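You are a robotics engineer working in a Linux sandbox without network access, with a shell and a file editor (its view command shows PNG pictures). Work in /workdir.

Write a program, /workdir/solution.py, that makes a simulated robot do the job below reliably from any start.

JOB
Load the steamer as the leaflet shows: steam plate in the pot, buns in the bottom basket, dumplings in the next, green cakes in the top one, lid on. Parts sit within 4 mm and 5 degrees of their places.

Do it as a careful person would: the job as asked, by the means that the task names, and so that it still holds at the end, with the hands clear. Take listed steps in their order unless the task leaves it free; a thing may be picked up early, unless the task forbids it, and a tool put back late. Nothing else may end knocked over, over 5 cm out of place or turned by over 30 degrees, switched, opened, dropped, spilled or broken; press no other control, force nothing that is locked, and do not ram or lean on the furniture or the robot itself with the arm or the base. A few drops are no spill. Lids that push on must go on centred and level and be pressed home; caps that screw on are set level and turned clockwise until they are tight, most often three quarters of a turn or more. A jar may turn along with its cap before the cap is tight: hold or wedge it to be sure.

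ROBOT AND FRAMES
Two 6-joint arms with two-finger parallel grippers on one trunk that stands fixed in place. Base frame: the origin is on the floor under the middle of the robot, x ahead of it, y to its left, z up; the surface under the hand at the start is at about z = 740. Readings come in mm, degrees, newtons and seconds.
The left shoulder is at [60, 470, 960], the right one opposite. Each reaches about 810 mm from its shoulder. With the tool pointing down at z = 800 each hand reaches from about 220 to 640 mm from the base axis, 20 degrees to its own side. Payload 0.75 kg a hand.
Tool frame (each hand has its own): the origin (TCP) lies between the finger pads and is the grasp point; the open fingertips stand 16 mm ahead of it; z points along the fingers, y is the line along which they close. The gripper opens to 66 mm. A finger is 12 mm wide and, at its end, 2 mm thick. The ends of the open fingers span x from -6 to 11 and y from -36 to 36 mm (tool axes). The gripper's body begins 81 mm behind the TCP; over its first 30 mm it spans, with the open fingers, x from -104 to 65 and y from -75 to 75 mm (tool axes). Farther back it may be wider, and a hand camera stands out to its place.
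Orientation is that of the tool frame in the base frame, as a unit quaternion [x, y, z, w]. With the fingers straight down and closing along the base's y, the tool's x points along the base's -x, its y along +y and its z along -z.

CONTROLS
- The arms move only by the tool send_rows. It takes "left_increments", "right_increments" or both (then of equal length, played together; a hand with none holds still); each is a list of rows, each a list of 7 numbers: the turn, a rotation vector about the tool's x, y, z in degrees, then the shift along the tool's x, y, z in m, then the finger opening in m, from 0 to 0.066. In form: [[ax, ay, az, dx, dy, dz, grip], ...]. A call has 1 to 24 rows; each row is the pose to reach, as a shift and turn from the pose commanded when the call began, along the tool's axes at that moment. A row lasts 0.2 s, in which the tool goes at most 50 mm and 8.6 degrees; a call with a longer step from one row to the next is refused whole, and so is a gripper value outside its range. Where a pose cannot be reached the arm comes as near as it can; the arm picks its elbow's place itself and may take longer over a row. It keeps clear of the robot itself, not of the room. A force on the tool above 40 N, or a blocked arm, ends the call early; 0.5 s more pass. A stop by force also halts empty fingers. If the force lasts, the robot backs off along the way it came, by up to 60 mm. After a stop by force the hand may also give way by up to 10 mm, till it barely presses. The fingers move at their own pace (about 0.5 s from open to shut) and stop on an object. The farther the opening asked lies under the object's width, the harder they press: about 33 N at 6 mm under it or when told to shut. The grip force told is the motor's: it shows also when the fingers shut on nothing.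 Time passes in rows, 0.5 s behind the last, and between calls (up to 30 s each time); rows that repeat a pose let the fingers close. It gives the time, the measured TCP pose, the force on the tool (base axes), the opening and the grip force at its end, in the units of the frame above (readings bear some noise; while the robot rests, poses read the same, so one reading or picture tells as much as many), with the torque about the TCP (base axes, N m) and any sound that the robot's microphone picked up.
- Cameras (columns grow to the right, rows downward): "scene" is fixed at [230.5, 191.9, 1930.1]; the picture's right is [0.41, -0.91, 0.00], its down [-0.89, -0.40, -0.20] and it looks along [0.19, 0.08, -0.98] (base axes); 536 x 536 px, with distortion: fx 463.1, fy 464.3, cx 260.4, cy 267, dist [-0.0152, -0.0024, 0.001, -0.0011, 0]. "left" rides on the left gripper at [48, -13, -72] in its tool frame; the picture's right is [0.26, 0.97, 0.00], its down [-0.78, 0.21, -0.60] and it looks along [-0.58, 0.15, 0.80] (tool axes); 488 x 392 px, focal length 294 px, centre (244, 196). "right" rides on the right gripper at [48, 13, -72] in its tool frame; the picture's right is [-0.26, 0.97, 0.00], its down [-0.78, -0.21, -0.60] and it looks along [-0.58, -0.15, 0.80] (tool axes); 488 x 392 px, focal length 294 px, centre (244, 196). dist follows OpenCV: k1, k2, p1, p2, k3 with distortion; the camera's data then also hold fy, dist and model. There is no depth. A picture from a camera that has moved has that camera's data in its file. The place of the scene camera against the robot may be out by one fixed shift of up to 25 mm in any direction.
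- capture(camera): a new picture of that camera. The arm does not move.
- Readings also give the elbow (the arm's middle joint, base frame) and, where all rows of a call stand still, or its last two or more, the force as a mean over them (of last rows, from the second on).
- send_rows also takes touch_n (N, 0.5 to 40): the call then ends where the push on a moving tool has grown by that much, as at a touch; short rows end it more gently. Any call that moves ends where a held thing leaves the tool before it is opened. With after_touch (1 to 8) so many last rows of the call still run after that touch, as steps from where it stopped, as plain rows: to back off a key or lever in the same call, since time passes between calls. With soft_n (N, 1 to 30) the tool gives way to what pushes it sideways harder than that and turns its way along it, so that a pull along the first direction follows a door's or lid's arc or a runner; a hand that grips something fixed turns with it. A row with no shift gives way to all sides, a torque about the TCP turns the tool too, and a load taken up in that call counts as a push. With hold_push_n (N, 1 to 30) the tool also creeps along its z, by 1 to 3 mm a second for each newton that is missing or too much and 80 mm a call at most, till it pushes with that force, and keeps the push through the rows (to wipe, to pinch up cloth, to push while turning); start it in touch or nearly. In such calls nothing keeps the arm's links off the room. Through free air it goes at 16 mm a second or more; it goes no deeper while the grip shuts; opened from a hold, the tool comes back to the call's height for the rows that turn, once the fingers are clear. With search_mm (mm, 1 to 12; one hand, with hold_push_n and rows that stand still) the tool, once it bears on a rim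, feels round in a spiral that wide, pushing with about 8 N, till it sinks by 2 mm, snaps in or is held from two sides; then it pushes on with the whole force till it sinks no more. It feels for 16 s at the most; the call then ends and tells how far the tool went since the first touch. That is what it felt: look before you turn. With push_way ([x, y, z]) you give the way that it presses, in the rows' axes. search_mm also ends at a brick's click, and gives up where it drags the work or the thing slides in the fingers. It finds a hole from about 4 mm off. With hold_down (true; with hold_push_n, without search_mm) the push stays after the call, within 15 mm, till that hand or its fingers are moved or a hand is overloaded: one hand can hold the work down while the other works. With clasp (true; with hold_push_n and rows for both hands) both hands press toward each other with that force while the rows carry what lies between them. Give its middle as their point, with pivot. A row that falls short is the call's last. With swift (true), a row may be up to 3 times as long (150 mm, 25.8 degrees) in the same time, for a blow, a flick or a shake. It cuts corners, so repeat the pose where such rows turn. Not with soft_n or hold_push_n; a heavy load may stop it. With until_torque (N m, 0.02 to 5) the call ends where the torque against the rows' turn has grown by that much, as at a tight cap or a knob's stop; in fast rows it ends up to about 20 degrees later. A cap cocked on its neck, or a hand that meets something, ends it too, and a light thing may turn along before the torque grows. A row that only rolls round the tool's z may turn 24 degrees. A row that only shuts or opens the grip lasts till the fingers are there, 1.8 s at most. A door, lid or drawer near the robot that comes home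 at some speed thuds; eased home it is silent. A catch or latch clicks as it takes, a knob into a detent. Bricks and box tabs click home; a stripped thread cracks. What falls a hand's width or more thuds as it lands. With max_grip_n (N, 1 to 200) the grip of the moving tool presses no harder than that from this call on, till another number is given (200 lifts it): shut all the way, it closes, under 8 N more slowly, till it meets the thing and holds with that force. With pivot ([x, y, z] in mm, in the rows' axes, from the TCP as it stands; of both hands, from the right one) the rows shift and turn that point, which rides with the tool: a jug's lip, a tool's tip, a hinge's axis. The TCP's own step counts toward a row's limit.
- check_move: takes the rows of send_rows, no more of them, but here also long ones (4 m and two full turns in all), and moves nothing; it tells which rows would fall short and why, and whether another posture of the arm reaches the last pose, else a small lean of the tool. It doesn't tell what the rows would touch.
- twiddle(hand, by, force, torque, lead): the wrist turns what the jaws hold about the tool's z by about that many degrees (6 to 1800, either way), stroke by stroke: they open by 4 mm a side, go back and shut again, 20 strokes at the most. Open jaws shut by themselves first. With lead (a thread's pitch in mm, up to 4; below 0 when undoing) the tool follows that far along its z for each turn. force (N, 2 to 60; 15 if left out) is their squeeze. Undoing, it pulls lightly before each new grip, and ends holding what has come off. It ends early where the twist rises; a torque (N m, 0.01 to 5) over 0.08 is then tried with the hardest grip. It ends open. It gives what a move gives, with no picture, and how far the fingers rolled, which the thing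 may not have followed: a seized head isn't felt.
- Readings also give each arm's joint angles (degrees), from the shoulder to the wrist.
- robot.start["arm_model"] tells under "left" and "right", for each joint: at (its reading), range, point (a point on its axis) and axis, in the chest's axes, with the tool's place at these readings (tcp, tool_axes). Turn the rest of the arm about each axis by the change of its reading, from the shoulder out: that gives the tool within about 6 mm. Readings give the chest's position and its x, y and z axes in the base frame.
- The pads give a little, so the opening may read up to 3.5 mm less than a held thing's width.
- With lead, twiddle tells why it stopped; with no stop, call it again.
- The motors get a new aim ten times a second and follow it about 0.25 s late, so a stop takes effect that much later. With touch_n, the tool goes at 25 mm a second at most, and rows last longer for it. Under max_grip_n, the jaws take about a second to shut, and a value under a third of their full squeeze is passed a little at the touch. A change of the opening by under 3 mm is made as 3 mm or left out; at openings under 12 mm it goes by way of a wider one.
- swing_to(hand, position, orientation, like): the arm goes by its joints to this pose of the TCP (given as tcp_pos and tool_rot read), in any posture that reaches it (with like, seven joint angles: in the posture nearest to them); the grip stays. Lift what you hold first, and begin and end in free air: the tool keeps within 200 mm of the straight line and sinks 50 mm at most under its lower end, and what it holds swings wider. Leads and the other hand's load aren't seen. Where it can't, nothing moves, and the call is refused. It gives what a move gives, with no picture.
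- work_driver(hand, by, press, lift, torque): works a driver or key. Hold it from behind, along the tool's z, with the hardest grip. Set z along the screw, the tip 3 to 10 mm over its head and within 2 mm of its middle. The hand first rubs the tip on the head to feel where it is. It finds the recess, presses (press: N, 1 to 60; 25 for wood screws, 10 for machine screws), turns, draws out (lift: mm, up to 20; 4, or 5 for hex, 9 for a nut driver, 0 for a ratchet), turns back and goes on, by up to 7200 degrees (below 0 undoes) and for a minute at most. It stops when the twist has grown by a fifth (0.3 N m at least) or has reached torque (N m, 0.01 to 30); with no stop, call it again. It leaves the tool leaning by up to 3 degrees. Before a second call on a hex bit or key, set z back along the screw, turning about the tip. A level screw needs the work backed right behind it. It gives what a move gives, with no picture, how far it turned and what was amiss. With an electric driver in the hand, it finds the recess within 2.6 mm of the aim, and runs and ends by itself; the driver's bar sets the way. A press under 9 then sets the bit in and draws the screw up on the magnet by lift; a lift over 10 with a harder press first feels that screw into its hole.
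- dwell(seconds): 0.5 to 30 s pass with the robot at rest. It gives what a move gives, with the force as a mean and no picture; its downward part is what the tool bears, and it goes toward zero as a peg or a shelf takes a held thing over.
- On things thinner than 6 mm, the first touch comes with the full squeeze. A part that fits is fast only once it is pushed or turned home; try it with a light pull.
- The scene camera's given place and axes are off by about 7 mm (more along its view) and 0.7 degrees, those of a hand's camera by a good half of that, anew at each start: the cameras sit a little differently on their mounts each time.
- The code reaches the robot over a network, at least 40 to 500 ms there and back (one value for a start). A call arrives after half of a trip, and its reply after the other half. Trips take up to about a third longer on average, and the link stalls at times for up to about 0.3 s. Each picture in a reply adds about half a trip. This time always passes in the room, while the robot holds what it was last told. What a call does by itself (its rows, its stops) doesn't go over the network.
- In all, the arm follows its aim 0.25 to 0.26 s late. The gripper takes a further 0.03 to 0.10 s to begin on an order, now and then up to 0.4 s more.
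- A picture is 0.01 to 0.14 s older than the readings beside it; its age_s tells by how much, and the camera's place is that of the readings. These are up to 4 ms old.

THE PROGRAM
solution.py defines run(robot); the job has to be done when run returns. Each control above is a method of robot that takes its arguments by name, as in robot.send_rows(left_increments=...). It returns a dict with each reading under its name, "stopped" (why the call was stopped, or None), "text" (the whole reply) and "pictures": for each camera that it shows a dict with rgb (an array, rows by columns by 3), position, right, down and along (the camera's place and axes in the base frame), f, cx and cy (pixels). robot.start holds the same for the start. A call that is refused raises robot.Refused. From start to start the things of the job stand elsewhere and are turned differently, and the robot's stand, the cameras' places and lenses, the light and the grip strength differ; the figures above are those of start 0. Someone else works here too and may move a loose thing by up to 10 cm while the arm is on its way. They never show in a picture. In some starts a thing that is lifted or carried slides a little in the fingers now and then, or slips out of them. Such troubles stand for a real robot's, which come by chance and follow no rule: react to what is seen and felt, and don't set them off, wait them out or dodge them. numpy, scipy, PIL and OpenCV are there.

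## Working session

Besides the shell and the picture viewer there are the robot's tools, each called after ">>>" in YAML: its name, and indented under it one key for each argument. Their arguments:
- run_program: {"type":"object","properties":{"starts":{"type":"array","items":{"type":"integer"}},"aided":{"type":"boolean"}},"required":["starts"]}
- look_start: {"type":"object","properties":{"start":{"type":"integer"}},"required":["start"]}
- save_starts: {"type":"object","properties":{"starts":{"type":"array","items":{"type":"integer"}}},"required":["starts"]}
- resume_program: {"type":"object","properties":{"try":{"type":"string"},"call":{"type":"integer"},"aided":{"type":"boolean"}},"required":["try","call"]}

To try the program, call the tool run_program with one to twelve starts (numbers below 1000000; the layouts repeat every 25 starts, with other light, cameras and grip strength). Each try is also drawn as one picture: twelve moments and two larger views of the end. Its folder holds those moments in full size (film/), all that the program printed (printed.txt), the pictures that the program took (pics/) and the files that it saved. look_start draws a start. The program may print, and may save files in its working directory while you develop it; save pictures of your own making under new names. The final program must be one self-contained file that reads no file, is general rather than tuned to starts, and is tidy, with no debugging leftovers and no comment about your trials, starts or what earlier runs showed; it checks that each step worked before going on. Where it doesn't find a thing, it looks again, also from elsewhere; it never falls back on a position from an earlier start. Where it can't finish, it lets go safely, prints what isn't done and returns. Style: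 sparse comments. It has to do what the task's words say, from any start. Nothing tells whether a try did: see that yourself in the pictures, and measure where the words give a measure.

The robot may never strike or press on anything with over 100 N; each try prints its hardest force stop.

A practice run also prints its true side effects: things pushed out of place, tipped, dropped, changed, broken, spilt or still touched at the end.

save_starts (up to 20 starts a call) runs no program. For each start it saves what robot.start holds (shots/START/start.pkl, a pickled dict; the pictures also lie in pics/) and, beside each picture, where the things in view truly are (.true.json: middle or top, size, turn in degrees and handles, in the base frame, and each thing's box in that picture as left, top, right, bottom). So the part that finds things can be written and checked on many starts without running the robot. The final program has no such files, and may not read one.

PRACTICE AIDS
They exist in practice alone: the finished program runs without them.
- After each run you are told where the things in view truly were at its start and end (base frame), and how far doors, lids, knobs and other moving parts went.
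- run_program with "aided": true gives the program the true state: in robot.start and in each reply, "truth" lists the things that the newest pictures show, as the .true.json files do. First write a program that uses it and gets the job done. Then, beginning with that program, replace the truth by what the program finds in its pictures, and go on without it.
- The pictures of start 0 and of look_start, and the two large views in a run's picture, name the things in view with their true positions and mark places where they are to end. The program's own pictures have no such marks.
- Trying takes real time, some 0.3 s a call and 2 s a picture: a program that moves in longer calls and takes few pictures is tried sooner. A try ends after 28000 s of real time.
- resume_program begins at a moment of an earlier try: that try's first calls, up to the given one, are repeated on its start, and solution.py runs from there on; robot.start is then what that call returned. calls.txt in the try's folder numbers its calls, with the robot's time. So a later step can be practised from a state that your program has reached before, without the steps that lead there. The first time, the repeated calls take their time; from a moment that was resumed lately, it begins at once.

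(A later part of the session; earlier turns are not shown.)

```bash
cd /workdir && cat src/c_arm.py src/d_room.py
```

```text
# ---------------------------------------------------------------- one arm

# Friction holds a joint within a band about its sagged command. Degrees, and degrees per m of lever.
SAG = np.array([[0, -.26, .2, 0, .05, 0], [0, 3.6, .15, 6.4, 4.3, 0]])
BAND = np.array([[.15, .13, .31, .11, .14, .18], [0, 2., .24, 1.3, 1.3, 0]])


class Arm:
    def __init__(self, robot, hand):
        self.robot, self.hand = robot, hand
        self.other = self.load = self.grasp = self.taken_at = None
        self.cal, self.shift, self.bias = np.zeros(12), np.zeros(3), np.zeros(6)
        self.grey = np.full(3, 115.)
        self.note(robot.start)
        self.aim, self.opening = self.q, OPEN

    def note(self, reply):
        q = np.radians(np.array(reply[self.hand + '_joint angles'])[[0, 1, 3, 4, 5, 6]])
        q[[0, 3, 5]] *= -SIDE[self.hand]
        fine = inverse(self.hand, np.array(reply[self.hand + '_tcp_pos']), forward(self.hand, q)[1])
        self.q = fine if np.abs(fine - q).max() < .005 else q
        self.width = reply[self.hand + '_gripper_width']

    def pose(self, q=None):
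        """Where the tool really is at these joint readings."""
        pos, rot = forward(self.hand, (self.q if q is None else q) + np.radians(self.cal[:6]))
        return pos + self.shift, rot

    def joints(self, pos, rot):
        return inverse(self.hand, pos - self.shift, rot) - np.radians(self.cal[:6])

    def carried(self, load):
        """Where a thing is that is given in the tool's frame."""
        pos, rot = self.pose()
        return Thing(load.kind, pos + rot @ load.pos, rot @ load.axis)

    def mount(self):
        return CAM_POS[self.hand] + self.cal[6:9], turn(self.cal[9:]) @ CAM_ROT[self.hand]

    def camera(self, q):
        (pos, rot), (at, axes) = self.pose(q), self.mount()
        return pos + rot @ at, rot @ axes

    def unhidden(self, width):
        """Mask of the pixels that the fingers leave free."""
        mask = np.ones(SIZE[::-1], np.uint8)
        for finger in fingers(FINGER_HULL, width):
            cv2.fillConvexPoly(mask, cv2.convexHull(project(finger, *self.mount()).round().astype(np.int32)), 0)
        return cv2.erode(mask, np.ones((7, 7)), borderValue=0)

    def look(self):
        return View(self, self.robot.capture(camera=self.hand)['pictures'][self.hand])

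    def swing(self, q):
        pos, rot = forward(self.hand, q)
        self.command(q, self.robot.swing_to, hand=self.hand, position=pos.tolist(),
                     orientation=Rot.from_matrix(rot).as_quat().tolist())

    def command(self, aim, control, **arguments):
        try:
            reply = control(**arguments)
        except self.robot.Refused as refusal:
            raise Trouble(refusal)
        self.aim = aim
        for arm in (self, self.other):
            arm.note(reply)
            if reply['stopped']:
                arm.aim, arm.bias = arm.q, np.zeros(6)
        if self.load and (self.width < 5 or 'left the tool' in (reply['stopped'] or '')):
            raise Slip('the %s slipped out of the fingers' % self.load.kind)
        if reply['stopped']:
            raise Trouble('the %s arm was %s' % (self.hand, reply['stopped'].split(';')[0]))

    def play(self, q):
        """How far the joints sag at this posture, and half the width of their friction band."""
        _, wrist, rot = links(self.hand, q + np.vstack([np.zeros(6), np.eye(6)]) / 1000)
        height = wrist[:, 2] + rot[:, 2, 2] * HAND / 2
        lever = height[0] - height[1:]
        return np.radians(SAG[0] + SAG[1] * lever) + self.bias, np.radians(BAND[0] + BAND[1] * abs(lever))

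    def strides(self, path, mm, degrees):
        pos, rot = forward(self.hand, path)
        angle = Rot.from_matrix(np.swapaxes(rot[:-1], 1, 2) @ rot[1:]).magnitude()
        angle = np.degrees(np.maximum(angle, np.abs(np.diff(path, axis=0)).max(1)))
        return np.maximum(norm(np.diff(pos, axis=0)) / mm, angle / degrees) + 1e-6

    def follow(self, path, pace=30., touching=False):
        """Runs along joint waypoints, leading by the friction band, and ends with the command in its middle."""
        path = np.vstack([self.q, path])
        along = np.r_[0, np.cumsum(self.strides(path, pace, 3 + pace / 10))]
        n = int(np.ceil(along[-1])) + 1
        speed = np.minimum(1, np.minimum(np.arange(1, n + 1) / 2.5, np.arange(n, 0, -1) / 3.5))
        at = np.cumsum(speed) / speed.sum() * along[-1]
        steps, aims = np.transpose([np.interp(at, along, joint) for joint in path.T]), []
        for q, earlier in zip(steps, np.vstack([path[[0] * 4], steps])):
            sag, band = self.play(q)
            aims.append(q - sag + np.clip(4 * (q - earlier), -band, band))
        self.send(aims + aims[-1:] * 3 + [path[-1] - sag])
        if not touching:
            self.bias += np.clip(.3 * (self.q - path[-1]), -.003, .003)
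        dbg('   follow', self.hand, n, self.pose()[0] - self.pose(path[-1])[0], np.degrees(self.q - path[-1]), self.width, np.degrees(self.bias))

    def line(self, pos, rot, pace=12.):
        """Moves the tool straight to this pose."""
        here, now = self.pose()
        share = np.linspace(0, 1, 9)[1:, None]
        swing = Rot.from_matrix(rot @ now.T).as_rotvec(degrees=True)
        path = self.joints(here + share * (pos - here), turn(share * swing) @ now)
        if not in_range(path[-1], np.radians(5)):
            raise Trouble('a pose is out of reach')
        self.follow(path, pace)

    def raised(self, q, height):
        """These joints with the tool lifted by the shoulder alone."""
        return q - np.eye(6)[1] * height / norm((forward(self.hand, q)[0] - shoulder(self.hand))[:2])

    def settle(self, q, within, point=np.zeros(3)):
        """Corrects till a point that rides with the tool is that close to where these joints put it."""
        goal, axes = self.pose(q)
        for _ in range(5):
            pos, rot = self.pose()
            if norm((pos - goal + (rot - axes) @ point) * [1, 1, .3]) < within:
                break
            self.follow([q], 12.)

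    def lower(self, height):
        self.follow([self.raised(self.q, -height)], 4., touching=True)

    def set_fingers(self, opening, **options):
        self.opening = opening
        for _ in range(4):
            before = self.width
            self.send([self.aim] * 3, **options)
            if abs(self.width - before) < .5 or abs(self.width - opening) < 1:
                break

    def send(self, aims, **options):
        aims = np.vstack([self.aim, aims])
        parts = np.ceil(self.strides(aims, 46., 8.)).astype(int)
        aims = np.vstack([np.linspace(a, b, n + 1)[1:] for a, b, n in zip(aims, aims[1:], parts)])
        for batch in np.array_split(aims, int(np.ceil(len(aims) / 24))):
            (start, axes), (pos, rot) = forward(self.hand, self.aim), forward(self.hand, batch)
            rows = np.c_[Rot.from_matrix(axes.T @ rot).as_rotvec(degrees=True),
                         (pos - start) @ axes / 1000, np.full(len(batch), self.opening / 1000)]
            self.command(batch[-1], self.robot.send_rows, **{self.hand + '_increments': rows.tolist()}, **options)


# ---------------------------------------------------------------- the room and what fits in it

def finger_points():
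    back = np.r_[0:53:6.5, 60, 70, 82]
    middle, half = 3 - .05 * back, np.minimum(6 + .33 * back, 31)
    inner, outer = .1 * back, np.minimum(2 + .42 * back, 27)
    return np.vstack([np.c_[middle + k * half, y, 16.5 - back]
                      for k, y in ((-1, inner), (1, inner), (-1, outer), (0, outer), (1, outer))])


FINGER_POINTS = finger_points()
HAND_BALLS = np.array([(x, y, -91, 15) for x in (-16, 8) for y in range(-63, 64, 21)]
                      + [(47, -13, -84, 13), (47, 13, -84, 13), (52, 0, -98, 14), (30, 0, -98, 16)]
                      + [(x, 0, -116, 25) for x in (-91, -65, -40)] + [(0, 0, z, 33) for z in (-125, -160, -200)], float)
PLATFORM = 165., 840.


def body(arm, q, width, load=None):
    """Centres and radii of balls that cover the hand, its load and the forearm."""
    elbow, wrist, rot = links(arm.hand, q + np.radians(arm.cal[:6]))
    points = np.vstack(fingers(FINGER_POINTS, width) + ([] if load is None else [load.put(load.shape.skin)]))
    balls = np.vstack([np.c_[points, np.zeros(len(points))], HAND_BALLS])
    hand = wrist[:, None] + (balls[:, :3] + UP * HAND) @ np.swapaxes(rot, 1, 2)
    fore = wrist[:, None] + (elbow - wrist)[:, None] * np.linspace(.15, 1, 6)[:, None]
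    return np.concatenate([hand, fore], 1) + arm.shift, np.r_[balls[:, 3], [42] * 6]


class Room:
    def __init__(self):
        self.things = []
        self.board = self.leaflet = self.extent = None

    def but(self, *things):
        return [t for t in self.things if t not in things]

    def off_board(self, points):
        if self.board is None:
            return np.full(points.shape[:-1], 999.)
        centre, axes, half = self.board
        return box(*np.moveaxis(abs((points[..., :2] - centre) @ axes) - half, -1, 0))

    def level(self, points):
        return TABLE + BOARD * (self.off_board(points) < 0)

    def gaps(self, points, radii, things):
        """For each set of balls, its distance to each obstacle."""
        x, y, z = np.moveaxis(points, -1, 0)
        gaps = [z - self.level(points) + 4, box(x - PLATFORM[0], z - PLATFORM[1])]
        if self.leaflet is not None:
            normal, offset, middle = self.leaflet
            gaps.append(box(points @ normal - offset, np.maximum(abs(y - middle) - 250, z - TABLE - 300)) - 8)
        gaps = list((np.array(gaps) - radii).min(2))
        for thing in things:
            close = norm(points - thing.middle) - radii < np.hypot(thing.shape.radius, thing.shape.height / 2) + 45
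            if close.any():
                near = np.full((len(thing.shape.solids),) + close.shape, 45.)
                near[:, close] = thing.distances(points[close]) - np.broadcast_to(radii, close.shape)[close]
                gaps.extend(near.min(2))
                if thing.kind == 'pot':
                    gaps.append((box(norm((points - thing.pos)[..., :2]) - 102, abs(z - thing.pos[2] - 70) - 5) - radii).min(1) + 2)
        return np.array(gaps)

    def rate(self, arm, pos, rot, ways, width, things, margin=0., load=None):
        """Cost of tool poses, each with the straight ways into it: infinite where out of reach."""
        shape, ways = pos.shape[:-1], [np.broadcast_to(w, pos.shape).reshape(-1, 3) for w in ways]
        pos, rot = pos.reshape(-1, 3), rot.reshape(-1, 3, 3)
        q = np.array([arm.joints(pos + way, rot) for way in [0] + ways])
        ok, cost = in_range(q).all(0), np.full(len(pos), np.inf)
        if ok.any():
            q = q[:, ok]
            swept = [q[0]] + [q[0] + (end - q[0]) * k for end in q[1:] for k in (.4, 1)]
            gaps = self.gaps(*body(arm, np.vstack(swept), width, load), things)
            gaps = gaps.reshape(len(gaps), len(swept), -1).min(1) - margin
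            d = np.degrees(q)
            cost[ok] = (10 * np.exp(-np.maximum(gaps, -30) / 3).sum(0)
                        + (1.5 * ramp(d[..., 2], 45, 29) + 3 * ramp(d[..., 4], 35, 12)
                           + (d[..., 3] / 80) ** 2 + (d[..., 5] / 130) ** 2).max(0))
        return cost.reshape(shape)

    def route(self, arm, goal, things):
        """Joint waypoints to the goal that keep the hand and its load clear."""
        def stations(q):
            pos, rot = arm.pose(q)
            inward = unit((shoulder(arm.hand) - pos) * [1, 1, 0])
            ways = [0 * UP] + [turn(UP * angle) @ inward * back for back in (50, 110, 180) for angle in (0, 50, -50)]
            near = arm.joints(np.array([pos + UP * up + way for up in (0, 40, 80, 130, 190, 260) for way in ways]), rot)[1:]
            return np.vstack([q, near[in_range(near)]])

        def length(a, b):
            return np.hypot(norm(arm.pose(a)[0] - arm.pose(b)[0]), 80 * norm(a - b))

        def clearance(path):
            return self.gaps(*body(arm, path, max(arm.width, arm.opening), arm.load), things).min(0)

        @functools.lru_cache(None)
        def shortfall(a, b):
            path = np.linspace(nodes[a], nodes[b], int(length(nodes[a], nodes[b]) / 15) + 2)
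            wanted = np.minimum(ends[0] + .25 * length(path, arm.q), ends[1] + .25 * length(path, goal))
            return max((np.minimum(wanted - 3, 24) - clearance(path)).max(), 0) if len(path) > 2 else 0.

        ends = clearance(np.array([arm.q, goal]))
        outs, ins = stations(arm.q), stations(goal)
        nodes, best = np.vstack([outs, ins]), (np.inf, np.inf, None)
        total = length(outs, arm.q)[:, None] + length(outs[:, None], ins) + length(ins, goal)
        for i, j in zip(*np.unravel_index(np.argsort(total, axis=None), total.shape)):
            lack, legs = 0., [(0, i), (len(outs) + j, len(outs)), (i, len(outs) + j)]
            for leg in legs:
                if total[i, j] + 60 * lack < best[0]:
                    lack = max(lack, shortfall(*leg))
            if total[i, j] + 60 * lack < best[0]:
                best = total[i, j] + 60 * lack, lack, (legs[0], legs[2], legs[1])
        dbg('   route', best[2], float(best[1]), ends, shortfall.cache_info().misses)
        if best[1] > 15:
            raise Trouble('no clear way for the %s arm' % arm.hand)
        return np.vstack([np.linspace(nodes[a], nodes[b], 9)[1:] for a, b in best[2]])


def find_board(views):
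    like, count = colour_map(views, 'blue', TABLE + BOARD)
    blue = cv2.morphologyEx(((like > .5) & (count > .5)).astype(np.uint8), cv2.MORPH_OPEN, np.ones((5, 5)))
    if blue.sum() < 1000:
        return None
    centre, size, angle = cv2.minAreaRect(GRID[blue > 0][:, :2].astype(np.float32))
    return np.array(centre), about(2, np.radians(angle))[:2, :2], np.array(size) / 2 + CELL / 2


def find_leaflet(points, pot):
    rel = points - pot.pos
    points = points[(rel[:, 2] > 40) & (rel[:, 0] > 110) & (rel[:, 0] < 420) & (abs(rel[:, 1]) < 320)]
    if len(points) < 12:
        return None
    middle = np.median(points, axis=0)
    rel = points - middle
    a, b, c = least_squares(lambda v: np.r_[rel[:, 0] - rel[:, 1:] @ v[:2] - v[2], 20 * v[:2]], [0, .5, 0],
                            loss='cauchy', f_scale=4).x
    normal = unit(np.array([-1, a, b]))
    return normal, normal @ (middle + [c, 0, 0]), np.mean(np.percentile(points[:, 1], [5, 95]))


# ---------------------------------------------------------------- grasps

PINCH = np.array([3., 0., 9.])
# Radius and height of the spot that is pinched, its width, the force.
GRIPS = {'plate': (0, 13.5, 17, 25), 'lid': (0, 35, 25, 30), 'basket': (76.5, 29, 12, 40),
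         'bun': (0, 13, 49, 4), 'dumpling': (0, 16, 35, 4), 'cake': (0, 13, 38, 4)}
YAWS = np.arange(0, 360, 10.)
APPROACH, LIFT = 45., 50.


def tumbled(thing):
    return thing.kind in FOOD and thing.tilt > 40


def grasps(thing):
    """Tool poses in the thing's own frame, and a cost for each."""
    radius, height = GRIPS[thing.kind][:2]
    lean, side = np.arange(-12, 55, 6.), 0
    if radius:
        lean, side = np.array(list(itertools.product(np.arange(-18, 19, 6.), (1, -1)))).T
    cost = (lean / (8 if radius else 28)) ** 2
    if tumbled(thing):
        lean = np.arange(-174, 181, 6.)
        lean = lean[abs(abs(lean) - thing.tilt) < 58]
        height, cost = min(height, thing.shape.height - height), 0 * lean
    rot = tool(0, lean)
    return np.outer(side, [0, radius, 0]) + UP * height - rot @ PINCH, rot, cost


def tipped(shape, pos, rot, tip):
    """These tool poses once the thing is tipped about the fingers' line, so that they stand steeper."""
    if not tip:
        return pos, rot
    lean = np.degrees(np.arctan2(-rot[:, 2, 0], -rot[:, 2, 2]))
    spin = turn(rot[..., 1] * np.where(lean > 6, tip, -tip)[:, None])
    return np.einsum('gij,gj->gi', spin, pos) - np.outer((spin[:, 2] @ shape.dome.T).min(1), UP), spin @ rot


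def around(thing, pos, rot, yaws):
    """Tool poses for each of these grasps, turned about the thing's axis by each yaw."""
    spin = upright(thing.axis) @ about(2, np.radians(yaws))
    return thing.pos + np.einsum('yij,gj->gyi', spin, pos), spin @ rot[:, None]


def heading(rot):
    return np.degrees(np.arctan2(-rot[..., 0, 1], rot[..., 1, 1]))


def between(a, b):
    return np.degrees(Rot.from_matrix(np.swapaxes(a, -1, -2) @ b).magnitude())
```

```bash
cd /workdir && sed -n 1,400p src/e_job.py
```

```text
# ---------------------------------------------------------------- the job

# Tool poses that sweep each arm's side of the table: x, y, z, yaw, lean, roll.
SURVEY = {
    'left': [(330, 700, 1010, 0, -12, 0), (400, 680, 1000, -30, -8, -15), (330, 600, 1020, -20, 10, 12),
             (430, 560, 1000, -55, 0, -20), (300, 480, 1020, 15, -15, -15), (380, 450, 1030, -25, 22, 10),
             (230, 400, 1020, -25, -18, 10), (420, 360, 1010, 0, 20, -18), (400, 280, 1000, 30, 0, -22),
             (330, 260, 1000, -20, 0, 22), (450, 220, 1010, -70, 0, 18), (300, 230, 1000, -60, -10, -15),
             (230, 130, 1000, -15, -20, 12), (370, 90, 1000, 15, 20, 0), (340, 40, 990, 45, 0, -20),
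             (290, 50, 980, -50, -5, 20)],
    'right': [(250, -480, 1010, 20, -15, -10), (400, -480, 1010, 35, 0, -20), (520, -430, 1000, 45, 10, 15),
              (360, -450, 1000, 70, 0, 18), (480, -340, 1010, 50, 22, -10), (520, -260, 1000, 95, -5, -15),
              (400, -280, 1010, 10, 0, 20), (240, -280, 1010, 20, -18, -12), (330, -220, 1000, 60, 0, 20),
              (480, -160, 1010, 25, 25, -10), (400, -140, 1000, 60, 10, -22), (230, -100, 1000, 15, -20, -12),
              (370, -70, 1000, -5, 15, 12), (350, -50, 1010, 40, 22, -15), (300, -20, 1000, 15, 5, 22),
              (330, -100, 990, 80, -5, 10)]}
# From its resting pose the right camera watches the pot.
REST = {'left': (290, 560, 1060, 0, 0), 'right': (400, -470, 1020, 90, 20)}
COUNT = {'pot': 1, 'lid': 1, 'basket': 3, 'plate': 1, **FOOD}
# Where the leaflet puts things: height on the part below, and the foods' radius and first angle from the far handle.
SEAT = {('plate', 'pot'): 74., ('basket', 'pot'): 90., ('basket', 'basket'): 45., ('lid', 'basket'): 45.}
RINGS = {'bun': (41., 45.), 'dumpling': (44., 36.), 'cake': (44., 36.)}
# The tilt from which food falls back on its foot.
RIGHTS_ITSELF = {'bun': 55., 'dumpling': 20., 'cake': 35.}
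EASY, BEARABLE = 22., 45.
TRIES = 9
# A pot farther than this from the left shoulder is slid nearer, by at most so much.
FAR, SLIDE = 580., 44.


class Place:
    """Where a thing is to be let go: on a part of the steamer, or freely on the table."""

    def __init__(self, kind, offset, base=None, yaw=None, tip=0.):
        self.kind, self.offset, self.base, self.yaw, self.tip = kind, np.array(offset, float), base, yaw, tip
        self.nudge, self.lean, self.hover, self.misses = np.zeros(3), 0., 0., 0

    def thing(self):
        return Thing(self.kind, self.base.put(self.offset) if self.base else self.offset)

    def poses(self, pos, rot, yaws):
        """Tool poses for these grasps and yaws. Food may lean towards the left arm on the edge of its foot."""
        goal = self.thing()
        edge = unit((shoulder('left') - goal.pos) * [1, 1, 0]) * .8 * goal.shape.radius
        spin = turn(unit(np.cross(UP, edge)) * self.lean)
        goal = Thing(self.kind, goal.pos + edge - spin @ edge + UP * self.hover, spin @ UP)
        return around(goal, *tipped(goal.shape, pos, rot, self.tip), yaws)

    def missed(self, thing):
        """Leads the next attempt against this one's error."""
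        self.misses += 1
        off = (thing.pos - self.thing().pos) * [1, 1, 0]
        if norm(off) < 6:
            self.nudge = .6 * self.nudge - .4 * off


def half_turn(angle):
    return (angle + 90) % 180 - 90


def apart(a, b):
    return norm((a.pos - b.pos)[:2])


class Job:
    def __init__(self, robot):
        self.robot, self.room = robot, Room()
        self.left, self.right = self.arms = Arm(robot, 'left'), Arm(robot, 'right')
        self.left.other, self.right.other = self.right, self.left
        self.active, self.stack, self.pot_known, self.may_slide = None, [], False, True
        self.wall = np.array([-14., -58., 40.])
        self.dice = np.random.default_rng(1)
        self.to_do = ['steam plate', 'bottom basket', 'buns', 'middle basket', 'dumplings', 'top basket', 'cakes', 'lid']

    # ------------------------------------------------------------ moving about

    def rest(self, arm):
        return arm.joints(np.array(REST[arm.hand][:3]), tool(*REST[arm.hand][3:]))

    def travel(self, arm, q):
        if self.active not in (None, arm):
            self.travel(self.active, self.rest(self.active))
        self.active = arm
        if not arm.load:
            arm.opening = OPEN
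        arm.follow(self.room.route(arm, q, self.room.things))

    def view(self, arm, thing, aim=None, like=None, used=(), towards=None):
        """A picture with the thing at about `aim` in the tool's frame, and the tool turned about as given.

        It is taken away from the places used before, or from about the direction given.
        """
        yaw, lean, far = np.mgrid[0:360:15., -15:61:15., 1:3.1:.5].reshape(3, -1)
        rot, radius = tool(yaw, lean), thing.shape.radius
        pos = thing.middle - np.einsum('nij,nj->ni', rot, np.outer(far, aim or (5 - .5 * radius, 0, 70 + radius)))
        cost = self.room.rate(arm, pos, rot, [], OPEN, self.room.things, margin=10)
        cost += 5 * (far - 1) + (lean / 40) ** 2 + between(rot, arm.pose()[1] if like is None else like) / 40
        eye = pos + rot @ arm.mount()[0]
        for other in used:
            cost += 6 * ramp(unit(eye - thing.middle) @ unit(other - thing.middle), np.cos(.5), 1)
        if towards is not None:
            cost += 30 * norm(unit(eye - thing.middle) - towards)
        order, skin = np.argsort(cost)[:25], thing.put(thing.shape.skin[::3] * [.9, .9, 1] + UP * 2)
        best = min(order, key=lambda i: cost[i] + 12 * hidden(skin, eye[i], self.room.but(thing)).mean())
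        if cost[best] > 120:
            raise Trouble('the %s cannot be looked at' % thing.kind)
        self.travel(arm, arm.joints(pos[best], rot[best]))
        return arm.look()

    def views(self, arm, thing, count):
        views = []
        for _ in range(count):
            views.append(self.view(arm, thing, used=[v.pos for v in views]))
        return views

    def nearer_arm(self, thing):
        return self.left if thing.pos[1] > 0 or (self.active is self.left and thing.pos[1] > -80) else self.right

    # ------------------------------------------------------------ mapping

    def sweep(self, arm, jitter=0.):
        views = []
        for station in SURVEY[arm.hand]:
            station = station + self.dice.uniform(-1, 1, 6) * jitter * [25, 25, 10, 10, 5, 5]
            q = arm.joints(station[:3], tool(*station[3:]))
            if in_range(q) and self.room.gaps(*body(arm, q[None], OPEN), self.room.things).min() > 25:
                self.travel(arm, q)
                views.append(arm.look())
        return views

    def spot_all(self, views):
        found = []
        for kind, count in COUNT.items():
            found += detect(kind, views, found, most=count)
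        return found

    def align(self, arm, found, known):
        """Levels the arm's frame on the table and lays it over what the other arm has seen."""
        flat = [t for t in found if t.tilt < 6 and abs(self.room.off_board(t.pos)) > 15]
        pairs = [(t.pos, k.pos) for t in found for k in known if t.kind == k.kind and norm(t.pos - k.pos) < 35]
        pairs, feet = np.reshape(pairs, (-1, 2, 3)), np.reshape([t.pos for t in flat], (-1, 3))

        def moved(points, v):
            rel = points - shoulder(arm.hand)
            pitched = rel + np.radians(v[1]) * np.cross(unit(np.cross(UP, rel)), rel)
            return shoulder(arm.hand) + pitched @ turn(UP * v[0]).T + v[2:]

        def errors(v):
            return np.r_[moved(feet, v)[:, 2] - self.room.level(feet),
                         (moved(pairs[:, 0], v) - pairs[:, 1])[:, :2].ravel() / 2, v / [1, .4, 8, 8, 6]]

        v = least_squares(errors, np.zeros(5), loss='soft_l1').x
        arm.cal[:2] += v[:2]
        arm.shift = arm.shift + v[2:]
        dbg('align', arm.hand, v, len(pairs), errors(v)[:len(feet)])

    def survey(self):
        for arm in self.arms[::-1]:
            arm.swing(self.rest(arm))
        views, features = {}, []
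        for arm in self.arms:
            views[arm] = []
            for jitter in (0., 1., 1.):
                views[arm] += self.sweep(arm, jitter)
                points, doubt = calibrate(arm, views[arm])
                dbg('calibrated', arm.hand, len(points), float(doubt), arm.cal)
                if doubt < .45:
                    break
            else:
                raise Trouble('the %s camera could not be calibrated' % arm.hand)
            features.append(points)
            arm.grey = table_grey(views[arm])
            for view in views[arm]:
                view.update()
            self.room.board = find_board(views[arm])
            self.align(arm, self.spot_all(views[arm]), self.room.things)
            for view in views[arm]:
                view.update()
            self.merge(arm, self.spot_all(views[arm]), views[arm])
        self.room.board = find_board(views[self.left] + views[self.right])
        self.room.extent = cv2.convexHull(np.float32([t.pos[:2] for t in self.room.things]))
        self.stack = self.stock('pot', 1)[:1]
        if not self.stack:
            raise Trouble('the pot cannot be found')
        self.room.leaflet = find_leaflet(np.vstack(features), self.stack[0])
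        dbg('board', self.room.board, 'leaflet', self.room.leaflet)
        for t in self.room.things: dbg('thing', t.kind, t.middle, float(t.tilt), float(t.match), t.points, t.yaw)
        for kind, count in COUNT.items():
            self.stock(kind, count - (kind == 'pot'))

    def merge(self, arm, found, views):
        for thing in found:
            twins = [t for t in self.room.things if clash(t, thing)]
            if not twins:
                self.room.things.append(thing)
                if thing.kind == 'basket':
                    thing.yaw = slat_direction(thing, facing(thing, views))
            elif twins[0].kind == thing.kind in ('plate', *FOOD) and thing.pos[1] * SIDE[arm.hand] > 0:
                twins[0].become(thing)

    def levels(self, kind):
        """The heights at which a thing of this kind can have come to lie."""
        top = [t for t in self.stack if t.kind != 'plate' or kind in FOOD][-1:]
        if kind in FOOD:
            return [z + k for z in [TABLE] + [t.pos[2] + FLOOR - BOARD / 2 for t in top] for k in (0, 20)]
        return [TABLE + 4, TABLE + 22] + [t.pos[2] + SEAT.get((kind, t.kind), 0) + 4 for t in top]

    def loose(self, kind):
        return [t for t in self.room.but(*self.stack) if t.kind == kind]

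    def stock(self, kind, count):
        """The loose things of this kind, after a look all over the table if there are too few."""
        for arm in self.arms:
            missing = count - len(self.loose(kind))
            if missing > 0:
                dbg('STOCK', kind, missing, arm.hand)
                views = self.sweep(arm, 1.)
                if self.stack and arm is self.left:
                    views += self.views(arm, self.stack[-1], 2)
                self.merge(arm, detect(kind, views, self.room.things, self.levels(kind), missing), views)
        return self.loose(kind)

    def lying_on(self, part):
        return [t for t in self.room.things if t.kind in FOOD and t.middle[2] > part.pos[2]
                and norm((t.middle - part.pos)[:2]) < part.shape.radius - 8]

    def refit(self, thing, views, least=.5, **spreads):
        """Updates the thing from the views. False if it is not there, None if they do not show its place."""
        seen = fit(thing, views, self.room.but(thing), **spreads)
        dbg('  refit', thing.kind, seen.middle, seen.middle - thing.middle, 'tilt', float(seen.tilt), 'match', float(seen.match), seen.points) if seen.points else None
        if seen.points < 20:
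            return None
        if seen.match > least:
            thing.become(seen)
        return seen.match > least

    def search(self, thing):
        """Looks around for a thing that is no longer where it was, and drops it from the map if it is gone."""
        dbg('SEARCH', thing.kind, thing.pos)
        arm, others, views = self.nearer_arm(thing), self.room.but(thing), []
        centre = Thing('lid', thing.pos)
        for _ in range(5):
            views.append(self.view(arm, centre, (-40, 0, 180), used=[v.pos for v in views]))
            found = detect(thing.kind, views, others, self.levels(thing.kind)) if len(views) > 1 else []
            if found:
                thing.become(found[0])
                dbg('found', thing.middle, float(thing.tilt), float(found[0].match), found[0].points)
                close = self.views(self.nearer_arm(thing), thing, 3)
                seen = fit_tumbled(thing, close, others)
                dbg('examined', seen.middle, float(seen.tilt), float(seen.match), seen.points)
                if seen.match > .5:
                    thing.become(seen)
                    if thing.kind == 'basket':
                        thing.yaw = slat_direction(thing, close)
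                    return
        self.room.things.remove(thing)
        raise Trouble('a %s is gone from its place' % thing.kind)

    # ------------------------------------------------------------ planning

    def pick_costs(self, arm, thing, things, roomy=(18, 8)):
        pos, rot = around(thing, *grasps(thing)[:2], YAWS)
        ways, width = [-rot[..., 2] * APPROACH, UP * LIFT], GRIPS[thing.kind][2]
        return np.array([self.room.rate(arm, pos, rot, ways, min(width + k, OPEN), things + [thing]) for k in roomy])

    def put_costs(self, arm, place, things, pos, rot, yaws=YAWS):
        return self.room.rate(arm, *place.poses(pos, rot, yaws), [UP * LIFT], GRIPS[place.kind][2] + 6, things)

    def choose_release(self, piece, place):
        """Sets how far the food leans and hovers as it is let go, so that the fingers clear the basket's rim."""
        (pos, rot, cost), totals = grasps(place.thing()), {}
        for place.lean, place.hover in itertools.product((0., 4., 8., 12., 16.), (0., 4.)):
            best = (self.put_costs(self.left, place, self.room.but(piece), pos, rot).min(1) + cost).min()
            totals[place.lean, place.hover] = best + place.lean / 2 + 1.3 * place.hover
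        place.lean, place.hover = min(totals, key=totals.get)
        dbg('  lean', place.lean, place.hover, np.array(list(totals.values())))

    def plan(self, arm, thing, place):
        """Cost, tool pose and opening of the best grasp that also serves at the place."""
        others, (pos, rot, cost) = self.room.but(thing), grasps(thing)
        pick = self.pick_costs(arm, thing, others) + cost[:, None]
        put = self.put_costs(arm, place, others, pos, rot, YAWS + (0 if place.yaw is None else place.yaw - thing.yaw))
        any_way = put.min(1, keepdims=True)
        if place.yaw is not None:
            any_way = np.minimum(any_way + 20, np.minimum(put, np.roll(put, len(YAWS) // 2, 1)))
        total = pick + any_way
        k, g, y = np.unravel_index(np.argmin(total), total.shape)
        pos, rot = around(thing, pos[g:g + 1], rot[g:g + 1], YAWS[y:y + 1])
        dbg('  plan', arm.hand, thing.kind, 'grasp', int(g), 'yaw', float(YAWS[y]), 'cost', float(pick[k, g, y]), float(total[k, g, y]))
        return total[k, g, y], pos[0, 0], rot[0, 0], min(GRIPS[thing.kind][2] + (18, 8)[k], OPEN)

    def level_spots(self, radius):
        spots = GRID[::4, ::4].reshape(-1, 3)
        edge = self.room.off_board(spots)
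        on_table = np.array([cv2.pointPolygonTest(self.room.extent, tuple(s[:2]), True) > 0 for s in spots])
        spots = spots[(edge < -28) | (on_table & (edge > radius + 8))]
        return spots + np.outer(self.room.level(spots), UP)

    def best_relay(self, thing, place, things, tip=0., drop=0.):
        """Cost, arm, place and food in the way for bringing the thing to where the left arm can take it on."""
        pos, rot, cost = grasps(Thing(thing.kind, thing.pos))
        final = self.put_costs(self.left, place, things, pos, rot).min(1) + cost
        pos, rot, cost = grasps(thing)
        spots = self.level_spots(thing.shape.radius)
        gaps = np.array([norm((spots - t.pos)[:, :2]) - t.shape.radius - 14 * (t.kind == 'pot')
                         for t in things]) - thing.shape.radius
        movable = [thing.kind not in FOOD and t.kind in FOOD and t in self.room.things for t in things]
        cleared = (gaps < 10) & np.array(movable)[:, None]
        room = np.where(cleared, 99, gaps).min(0)
        crowding = np.where(room > 8, 8 * np.exp(-abs(room) / (60 if tumbled(thing) else 12)), np.inf)
        crowding += 6 * cleared.sum(0) + norm(spots - thing.pos) / 80
        best = np.inf, None, None, []
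        for arm in self.arms:
            pick, tried = self.pick_costs(arm, thing, things).min((0, 2)) + cost, []
            far = np.array([norm((spots - shoulder(hand))[:, :2]) for hand in ('left', arm.hand)])
            for i in np.argsort(crowding + (np.maximum(far - 560, 0) ** 2).sum(0) / 2500):
                if len(tried) < 10 and pick.min() + crowding[i] < best[0] and all(norm(spots[i] - s) > 25 for s in tried):
                    tried.append(spots[i])
                    there = Place(thing.kind, spots[i] + UP * drop, tip=tip)
                    rest = list(itertools.compress(things, ~cleared[:, i]))
                    total = ((pick + self.put_costs(arm, there, rest, pos, rot).min(1)).min() + crowding[i]
                             + (self.pick_costs(self.left, Thing(thing.kind, spots[i]), rest, (18,)).min((0, 2)) + final).min())
                    if total < best[0]:
                        best = total, arm, there, list(itertools.compress(things, cleared[:, i]))
        dbg('  relay', thing.kind, tip, drop, float(best[0]), best[1] and best[1].hand, best[2] and best[2].offset, [t.kind for t in best[3]])
        return best

    # ------------------------------------------------------------ handling

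    def approach(self, arm, thing, place):
        """Brings the open fingers before the thing and measures it. Returns the tool pose and opening that grasp it."""
        cost, pos, rot, opening = self.plan(arm, thing, place)
        views = [self.view(arm, thing, like=rot, used=[pos - rot[..., 2] * APPROACH + rot @ arm.mount()[0]])]
        tilt = {'dumpling': 8., 'cake': 8.}.get(thing.kind, 2.)
        for attempt in range(5):
            before = thing.middle
            if not (self.refit(thing, views, .4, side=4. if attempt else 7., up=3. if attempt else 2., tilt=tilt)
                    and fit(thing, views[-1:], self.room.but(thing), side=2., up=2., tilt=2.).match > .4):
                self.search(thing)
                raise Trouble('the %s had been moved' % thing.kind)
            if thing.kind == 'basket':
                thing.yaw = slat_direction(thing, views)
            pos = pos + thing.middle - before
            if attempt and norm(pos - arm.pose()[0] - rot[..., 2] * APPROACH) < 9:
                return pos, rot, opening
            for other in self.room.but(thing, *self.stack):
                if apart(other, thing) < 110 + thing.shape.radius:
                    if self.refit(other, views[-1:], .3, side=4., up=1.5, tilt=2.) is False:
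                        self.confirm(other)
            cost, pos, rot, opening = self.plan(arm, thing, place)
            if cost > 4 * BEARABLE:
                raise Trouble('the %s cannot be grasped there' % thing.kind)
            self.travel(arm, arm.joints(pos - rot[..., 2] * APPROACH, rot))
            views[1:] = [arm.look()]
        raise Trouble('the %s does not keep still' % thing.kind)

    def confirm(self, thing):
        if not self.refit(thing, self.views(self.nearer_arm(thing), thing, 1), side=4., up=2., tilt=4.):
            self.search(thing)

    def take(self, arm, thing, place):
        pos, rot, opening = self.approach(arm, thing, place)
        radius, _, width, force = GRIPS[thing.kind]
        arm.set_fingers(opening)
        arm.line(pos, rot)
        for _ in range(3):
            arm.set_fingers(0., max_grip_n=force)
            if arm.width < width + 2.5:
                break
            arm.lower(-2.)
        dbg('grasped', thing.kind, arm.width, (arm.pose()[0] - pos) @ rot)
        if not width - 3.3 < arm.width < width + 2.5:
            raise Trouble('the grasp missed the %s' % thing.kind)
        pos, rot = arm.taken_at = arm.pose()
        self.room.things.remove(thing)
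        arm.load = Thing(thing.kind, (thing.pos - pos) @ rot, thing.axis @ rot)
        arm.load.pos[1] += radius * np.sign(arm.load.middle[1]) - arm.load.middle[1]
        arm.load.yaw = None if thing.yaw is None else thing.yaw - heading(rot)
        arm.grasp = arm.load.copy()
        arm.line(pos + UP * LIFT, rot)
        self.check_load(arm, arm.look())
        if radius:
            # A basket swings about the pinched spot as the pads close on its wall.
            arm.load.yaw += np.degrees((arm.load.middle - arm.grasp.middle)[0] / arm.grasp.middle[1])

    def check_load(self, arm, view):
        """Refits the load, which can slide between the pads and swing about their line."""
        (pos, rot), guess = arm.pose(), arm.carried(arm.grasp)
        turns = rot.T * np.array([[1.], [1. if guess.kind == 'bun' else 4.], [1.]])
        slides = np.array([[2.1, 0, 1.3], [0, .5, 0], [-.3, 0, .5]]) if guess.kind in FOOD else np.diag([3., .5, 3.])
        modes = np.vstack([np.c_[slides @ rot.T, np.zeros((3, 3))],
                           np.c_[np.cross(np.radians(turns), guess.middle - pos - rot @ PINCH), turns]])
        seen = fit(guess, [view], modes=modes)
        dbg('  load', (seen.middle - guess.middle) @ rot, 'axis', 57.3 * (seen.axis - guess.axis) @ rot, 'match', float(seen.match), seen.points, arm.width)
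        if seen.points > 15 and seen.match > .4:
            arm.load.become(Thing(seen.kind, (seen.pos - pos) @ rot, seen.axis @ rot))

    def put_pose(self, arm, place, keep=False):
```

```bash
cd /workdir && sed -n 400,760p src/e_job.py; cat src/z_dev.py
```

```text
    def put_pose(self, arm, place, keep=False):
        """The tool pose that stands the load on its place: the best one, or the one turned as now."""
        (pos, rot), held, goal = arm.pose(), arm.carried(arm.load), place.thing()
        pos, rot = ((pos - held.pos) @ upright(held.axis))[None], (upright(held.axis).T @ rot)[None]
        turned = heading(tipped(goal.shape, pos, rot, place.tip)[1][0])
        yaws, extra = heading(arm.pose()[1]) - turned + (np.zeros(1) if keep else np.arange(-180, 180, 5.)), 0
        if place.yaw is not None:
            twist = half_turn(place.yaw - arm.load.yaw - heading(arm.pose()[1]))
            extra = 0 if keep else 20 * (np.arange(-180, 180, 5) % 180 != 0) + abs(np.arange(-180, 180, 5) + twist) / 30
            yaws = yaws + (0 if keep and abs(twist) > 15 else twist)
        if not keep:
            cost = self.put_costs(arm, place, self.room.things, pos, rot, yaws)[0] + extra
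            dbg('  put', float(cost.min()))
            if cost.min() > 4 * BEARABLE:
                raise Trouble('the %s cannot be put down as it is held' % held.kind)
            yaws = yaws[[np.argmin(cost)]]
        pos, rot = place.poses(pos, rot, yaws)
        return pos[0, 0] + place.nudge, rot[0, 0]

    def put(self, arm, thing, place):
        pos, rot = self.put_pose(arm, place)
        self.travel(arm, arm.joints(pos + UP * LIFT, rot))
        if place.base:
            self.watch_pot()
        self.check_load(arm, arm.look())
        above, press = (0. if place.hover else 5., .5) if thing.kind in FOOD else (17., 2.5)
        arm.line(*arm.pose(arm.raised(arm.joints(*self.put_pose(arm, place, keep=True)), above)))
        if thing.kind != 'cake':  # a cake's outline is unsure this close to the floor
            self.check_load(arm, arm.look())
        pos, rot = self.put_pose(arm, place, keep=True)
        if place.base:
            arm.settle(arm.raised(arm.joints(pos, rot), above), .65, arm.load.pos)
        if not place.hover:
            arm.lower(arm.pose()[0][2] - pos[2] + press)
        dbg('  down', arm.carried(arm.load).pos - place.thing().pos, float(arm.carried(arm.load).tilt))
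        if arm.pose()[0][2] - pos[2] > 10:
            arm.line(pos + UP * LIFT, rot, 8.)
            self.pot_known &= not place.base
            raise Trouble('something is in the way of the %s' % thing.kind)
        self.release(arm, thing, None if place.tip else place.thing())

    def release(self, arm, thing, there=None):
        thing.become(there or arm.carried(arm.load))
        thing.yaw = None if arm.load.yaw is None else arm.load.yaw + heading(arm.pose()[1])
        self.room.things.append(thing)
        arm.load = None
        self.back_off(arm, thing)

    def back_off(self, arm, thing):
        arm.set_fingers(min(GRIPS[thing.kind][2] + (6 if thing.kind in FOOD else 14), OPEN))
        pos, rot = arm.pose()
        for way in (UP * LIFT, -rot[:, 2] * LIFT, UP * LIFT / 2):
            if in_range(arm.joints(pos + way, rot), .08):
                return arm.line(pos + way, rot, 8.)

    def transfer(self, arm, thing, place):
        dbg('TRANSFER', arm.hand, thing.kind, thing.pos, place.thing().pos, place.tip)
        try:
            self.take(arm, thing, place)
            self.put(arm, thing, place)
        except Trouble as trouble:
            dbg('failed:', trouble)
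            self.recover(arm, thing, isinstance(trouble, Slip))
            raise

    def recover(self, arm, thing, slipped):
        """Frees the hand after a transfer went wrong: puts the load back, or looks where it fell."""
        if not arm.load:
            if arm.opening < OPEN:
                self.back_off(arm, thing)
            return
        if not slipped:
            try:
                pos, rot = arm.taken_at
                self.travel(arm, arm.joints(pos + UP * LIFT, rot))
                arm.line(pos, rot, 8.)
            except Trouble as trouble:
                print('while putting back:', trouble)
        below = Thing(thing.kind, arm.carried(arm.load).middle)
        floors = [t.pos[2] + (FLOOR if thing.kind in FOOD else t.shape.height)
                  for t in self.stack if apart(t, below) < t.shape.radius]
        below.pos[2] = max(floors + [self.room.level(below.pos)])
        self.release(arm, thing, below)
        self.search(thing)

    def relay(self, thing, place, to_beat=np.inf, reserved=()):
        """Sets the thing down where the left arm gets at it well, unless that costs more than given.

        Food that has tumbled is turned towards upright on the way.
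        """
        ways, things = [(0., 0.)], self.room.but(thing) + list(reserved)
        if tumbled(thing):
            most = RIGHTS_ITSELF[thing.kind]
            ways += [(most / 2, 0.), (most, 0.), (most, 10.), (most, 22.), (min(thing.tilt, 90.), 0.), (thing.tilt, 0.)]
        options = []
        for tip, drop in ways:
            options.append(self.best_relay(thing, place, things, tip, drop))
            if options[-1][0] < BEARABLE:
                break
        cost, arm, there, in_way = min(options, key=lambda option: option[0])
        if min(cost, to_beat) > 3 * BEARABLE:
            raise Trouble('the %s is out of reach' % thing.kind)
        if cost >= to_beat:
            return False
        for piece in in_way:
            self.set_aside(piece, [there.thing()])
        overturned = tumbled(thing)
        self.transfer(arm, thing, there)
        if overturned:
            self.search(thing)
        return True

    def set_aside(self, piece, reserved=()):
        self.relay(piece, Place(piece.kind, UP * 270, self.stack[0]), reserved=reserved)

    def bring(self, thing, place):
        if thing.kind in FOOD:
            self.choose_release(thing, place)
        for relays in range(4):
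            direct = self.plan(self.left, thing, place)[0]
            if direct < EASY or (relays and not tumbled(thing)) or not self.relay(thing, place, direct):
                break
        self.transfer(self.left, thing, place)

    # ------------------------------------------------------------ the pot

    def shift_steamer(self, shift):
        pot = self.stack[0]
        for thing in [t for t in self.room.things if t is pot or (apart(t, pot) < 80 and t.pos[2] > pot.pos[2] + 50)]:
            thing.pos = thing.pos + shift

    def to_axis(self, point):
        pot = self.stack[0]
        return (pot.put(UP * (point - pot.pos)[2]) - point) * [1, 1, 0]

    def wall_seen(self):
        """Where the right camera sees the pot's wall, counted from the pot's mapped place."""
        spot = red_wall(self.right.look(), self.stack[0])
        dbg('  wall', None if spot is None else spot - self.stack[0].pos - self.wall)
        return self.wall if spot is None else spot - self.stack[0].pos

    def watch_pot(self):
        shift = self.wall_seen() - self.wall
        if norm(shift) > 18:
            self.shift_steamer(shift)
            self.pot_known = False
            raise Trouble('the pot had been moved')

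    def measure(self, top):
        """Fits the pot and the topmost part from the same views, taken around the near handle."""
        pot, self.pot_known = self.stack[0], False
        for _ in range(4):
            inward = shoulder('left') - pot.pos
            near = np.degrees(np.arctan2(inward[1], inward[0]))
            near += 0 if pot.yaw is None else np.clip(half_turn(pot.yaw - near), -40, 40)
            centre = Thing('lid', [*pot.pos[:2], (pot.middle[2] + top.middle[2]) / 2])
            views = [self.view(self.left, centre, (-110, 0, 165), towards=turn(UP * (near + angle)) @ [.55, 0, .84])
                     for angle in (-60, 0, 60)]
            up, tilt = (1.5, 1.) if top.kind in ('pot', 'plate') else (.3, .02)
            seen = max((fit(pot, views, self.room.but(pot), side, up, tilt) for side in (2., 7.)), key=worth)
            dbg('  pot', seen.pos, seen.pos - pot.pos, float(seen.match), seen.points, [np.round(v.pos - pot.pos).tolist() for v in views])
            found = seen.points > 45 and seen.match > .5
            shift = seen.pos - pot.pos if found else self.wall_seen() - self.wall
            self.shift_steamer(shift)
            if found and norm(shift) < 12:
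                break
        else:
            raise Trouble('the pot cannot be measured')
        pot.axis = seen.axis
        pot.yaw, self.wall, self.pot_known = handle_direction(pot, views[1:2]), self.wall_seen(), True
        dbg('  handle', float(pot.yaw), 57.3 * pot.axis[:2])
        if top is not pot:
            if not self.refit(top, views, side=3., up=3., tilt=1.5):
                if top in self.stack:
                    raise Trouble('the %s is not where it was' % top.kind)
                self.search(top)
            elif top.kind == 'basket':
                top.yaw = slat_direction(top, views)

    def slide_pot(self):
        """Brings a far pot a little nearer to the left arm."""
        pot = self.stack[0]
        spots = pot.pos + np.vstack([circle(72) * SLIDE * k for k in (0, .5, .75, 1)])
        room = np.min([norm((spots - t.pos)[:, :2]) - t.shape.radius - 18 * (t.kind in FOOD) for t in self.room.but(pot)]
                      + [self.room.off_board(spots) + 6], axis=0) - pot.shape.radius
        far = norm((spots - shoulder('left'))[:, :2]) + 3 * np.maximum(-room, 0)
        goal, lag = spots[np.argmin(far)], 3.
        dbg('SLIDE', goal - pot.pos, float(far[0]), float(far.min()))
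        if far[0] > FAR and far.min() < far[0] - 15:
            for _ in range(2):
                way = (goal - pot.pos) * [1, 1, 0]
                if 6 < norm(way) < SLIDE + 1 and abs(lag) < 22:
                    self.draw(pot, way + unit(way) * lag)
                    lag += (goal - pot.pos) @ unit(way) - 2

    def draw(self, pot, way):
        """Draws the empty pot along with the open fingers inside it."""
        arm = self.left
        for lean in (12, 24, 36):
            rot = tool(np.degrees(np.arctan2(-way[1], -way[0])), lean)
            touch = pot.pos + unit(way) * (44 - lean / 3) + UP * 81 - rot[:, 2] * 16
            clear = touch - unit(way) * 14
            if in_range(arm.joints(np.array([clear + UP * LIFT, touch + way]), rot), -.1).all():
                self.travel(arm, arm.joints(clear + UP * LIFT, rot))
                self.watch_pot()
                arm.line(clear, rot)
                self.shift_steamer(way)
                try:
                    arm.line(touch + way, rot, 5.)
                    dbg('  slid', way, arm.pose()[0] - touch)
                finally:
                    self.pot_known = self.may_slide = False
                    arm.line(arm.pose()[0] - unit(way) * 12, rot)
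                    arm.line(arm.pose()[0] + UP * LIFT, rot)
                return self.measure(pot)

    # ------------------------------------------------------------ the leaflet's steps

    def sits(self, part, place, slack):
        """Whether the part is in its place, to a fine tolerance that each step of slack widens."""
        pot, goal = self.stack[0], place.thing()
        off = max(apart(part, goal), norm(self.to_axis(part.pos)) - max(norm(self.to_axis(place.base.pos)) - 2, 0))
        twist = 0 if place.yaw is None else abs(half_turn(part.yaw - pot.yaw))
        tilt = np.degrees(norm(part.axis - pot.axis))
        dbg('SEATED', part.kind, part.pos - goal.pos, 'pot', -self.to_axis(part.pos)[:2], float(tilt), float(twist), slack)
        return (off < 2.4 + .35 * slack and twist < 2.8 + .45 * slack
                and abs(part.pos[2] - goal.pos[2]) < 3 + .3 * slack and tilt < 1.5 + .3 * slack)

    def seat(self, place, part=None):
        """Sets a part on the steamer, if need be again, till it is measured to sit in its place."""
        pot, kind, base = self.stack[0], place.kind, place.base
        for _ in range(TRIES):
            try:
                if not self.pot_known:
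                    self.measure(part if part in self.room.things and apart(part, pot) < 40 else self.stack[-1])
                if self.may_slide:
                    self.slide_pot()
                    self.may_slide = False
                way = self.to_axis(base.put(UP * SEAT[kind, base.kind]))
                place.offset = UP * SEAT[kind, base.kind] + way / max(norm(way), 1)
                place.yaw = pot.yaw if kind == 'basket' else None
                if part not in self.room.things:
                    if not (self.stock(kind, 1) or self.stock(kind, 1)):
                        break
                    part = min(self.loose(kind), key=lambda t: apart(t, pot))
                if apart(part, pot) > 40:
                    for piece in self.lying_on(part):
                        self.set_aside(piece)
                self.bring(part, place)
                self.measure(part)
                if self.sits(part, place, min(place.misses, 3)):
                    self.room.things = self.room.but(*set(self.lying_on(base)) - set(self.lying_on(part)))
                    self.stack.append(part)
                    return part
                place.missed(part)
            except Trouble as trouble:
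                print('trying again:', trouble)
        raise Trouble('the %s could not be seated' % kind)

    def inspect(self, basket):
        """Measures the basket and all that lies in it."""
        if not self.pot_known:
            self.measure(basket)
        views = self.views(self.left, basket, 2)
        seen = fit(basket, views, self.room.but(basket), side=2., up=1., tilt=.3)
        dbg('  basket', seen.pos - basket.pos, float(seen.match), seen.points)
        self.pot_known = seen.match > .5 and apart(seen, basket) < 3.5
        if not self.pot_known:
            self.measure(basket)
            views = self.views(self.left, basket, 2)
            seen = fit(basket, views, self.room.but(basket), side=2., up=1., tilt=.3)
        for piece in self.lying_on(basket):
            piece.pos = piece.pos + seen.pos - basket.pos
            if self.refit(piece, views, .6, side=3., up=1.5, tilt=1. if piece.kind == 'bun' else 4.) is False:
                self.search(piece)
            else:
                piece.pos = piece.pos - seen.pos + basket.pos

    def next_move(self, basket, kind, places):
        """The piece to move next and its place in the basket, or None when all lie right."""
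        pieces, inside = self.loose(kind), self.lying_on(basket)
        for piece in inside:
            place = min(places, key=lambda p: apart(p.thing(), piece))
            dbg('  lies', piece.kind, piece.pos - place.thing().pos, float(piece.tilt), place.misses)
            crowded = any(apart(place.thing(), other) < 1.9 * piece.shape.radius for other in inside if other is not piece)
            if piece.kind != kind or (crowded and apart(place.thing(), piece) > 12):
                return piece, None
        for piece in sorted(inside, key=lambda t: -min(apart(p.thing(), t) for p in places)):
            place = min(places, key=lambda p: apart(p.thing(), piece))
            off = apart(place.thing(), piece)
            if (off > 3.7 or piece.tilt > 12 or piece.pos[2] - place.thing().pos[2] > 6
                    or (off > 2.7 + .4 * place.misses and self.plan(self.left, piece, place)[0] < 15 * off)):
                place.missed(piece)
                return piece, place
        for place in sorted(places, key=lambda p: -norm(p.thing().pos - shoulder('left'))):
            if all(apart(place.thing(), piece) > 12 for piece in inside):
                return min([t for t in pieces if t not in inside], key=lambda t: norm(t.pos - shoulder('left'))), place

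    def fill(self, seat, kind):
        """Lays the food in its ring in the top basket, the far places first."""
        pot, basket, (radius, first) = self.stack[0], self.stack[-1], RINGS[kind]
        places, ahead = [Place(kind, UP, basket) for _ in range(FOOD[kind])], half_turn(pot.yaw)
        for attempt in range(2 * TRIES + len(places)):
            try:
                if attempt:
                    self.inspect(basket)
                    self.keep_seated(basket, seat)
                yaw = ahead + (half_turn(pot.yaw - ahead) + half_turn(basket.yaw - ahead)) / 2 + first
                for place, way in zip(places, circle(len(places)) @ turn(UP * yaw).T):
                    place.offset = way * radius + UP * FLOOR + self.to_axis(basket.pos) / 2
                if all(len(self.stock(kind, len(places))) < len(places) for _ in range(2)):
                    break
                move = self.next_move(basket, kind, places)
                if move:
                    self.bring(*move) if move[1] else self.set_aside(move[0])
                    continue
                self.measure(basket)
                if self.sits(basket, seat, 4):
                    return
            except Trouble as trouble:
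                print('trying again:', trouble)
        raise Trouble('the %ss could not be laid in their places' % kind)

    def keep_seated(self, basket, seat):
        """Seats a basket again, with all that is in it, if it has been nudged off its place."""
        if not self.sits(basket, seat, 4):
            self.stack.pop()
            try:
                self.seat(seat, basket)
            finally:
                self.stack += [basket] * (basket not in self.stack)
            self.inspect(basket)

    def load(self):
        self.survey()
        base = self.stack[0]
        self.seat(Place('plate', UP, base))
        self.to_do.pop(0)
        for kind in FOOD:
            place = Place('basket', UP, base)
            base = self.seat(place)
            self.to_do.pop(0)
            self.fill(place, kind)
            self.to_do.pop(0)
        self.seat(Place('lid', UP, base))
        self.to_do.pop(0)

    def park(self):
        if self.active:
            self.travel(self.active, self.rest(self.active))


def run(robot):
    job = Job(robot)
    for work in (job.load, job.park):
        try:
            work()
        except Trouble as trouble:
            print('stopped:', trouble)
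    print('not done: ' + ', '.join(job.to_do) if job.to_do else 'the steamer is loaded')


# dev logging
import pickle as _pk, time as _time, traceback as _tb, sys as _sys
_FITS, _JOB = [], []
class _Spy:
    def __init__(s, robot):
        s._r = robot; s.start = robot.start; s.Refused = robot.Refused; s.log = [('start', {}, s._strip(robot.start))]
    def _strip(s, r):
        r = dict(r)
        if r.get('pictures'): r['pictures'] = {k: {a: b for a, b in v.items() if a != 'rgb'} for k, v in r['pictures'].items()}
        return r
    def __getattr__(s, name):
        def call(**k):
            try: r = getattr(s._r, name)(**k)
            except s.Refused as e:
                s.log.append((name, k, {'refused': str(e)})); raise
            s.log.append((name, k, s._strip(r))); return r
        return call
_look, _fit, _init = Arm.look, fit, Job.__init__
def _spy_look(arm):
    v = _look(arm); v.index = len(SPY.log) - 1; return v
def _spy_init(job, robot):
    _init(job, robot); _JOB.append(job)
def fit(thing, views, others=(), *a, **k):
    k.update(zip(('side', 'up', 'tilt'), a)); out = _fit(thing, views, others, **k); t = lambda o: (o.kind, o.pos.copy(), o.axis.copy())
    _FITS.append(dict(call=len(SPY.log), by=_sys._getframe(1).f_code.co_name + '<' + _sys._getframe(2).f_code.co_name, guess=t(thing), views=[(v.index, v.arm.hand, v.width) for v in views], others=[t(o) for o in others], k=k, out=t(out), match=out.match, points=out.points))
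    return out
Arm.look, Job.__init__ = _spy_look, _spy_init
_run = run
def run(robot, where='.'):
    global SPY
    SPY = spy = _Spy(robot); t = _time.time(); c = _time.process_time()
    try: _run(spy)
    except Exception: print(_tb.format_exc()[-330:]); _NOTES.append(_tb.format_exc())
    finally:
        if where == '.':
            _pk.dump(spy.log, open('log.pkl', 'wb'))
            open('notes.txt', 'w').write('\n'.join(_NOTES))
        _pk.dump(dict(fits=_FITS, arms={a.hand: (a.cal, a.shift, a.grey) for a in _JOB[0].arms}), open(where + '/fits.pkl', 'wb'))
        print('calls', len(spy.log), 'real', round(_time.time() - t), 'cpu', round(_time.process_time() - c))
```

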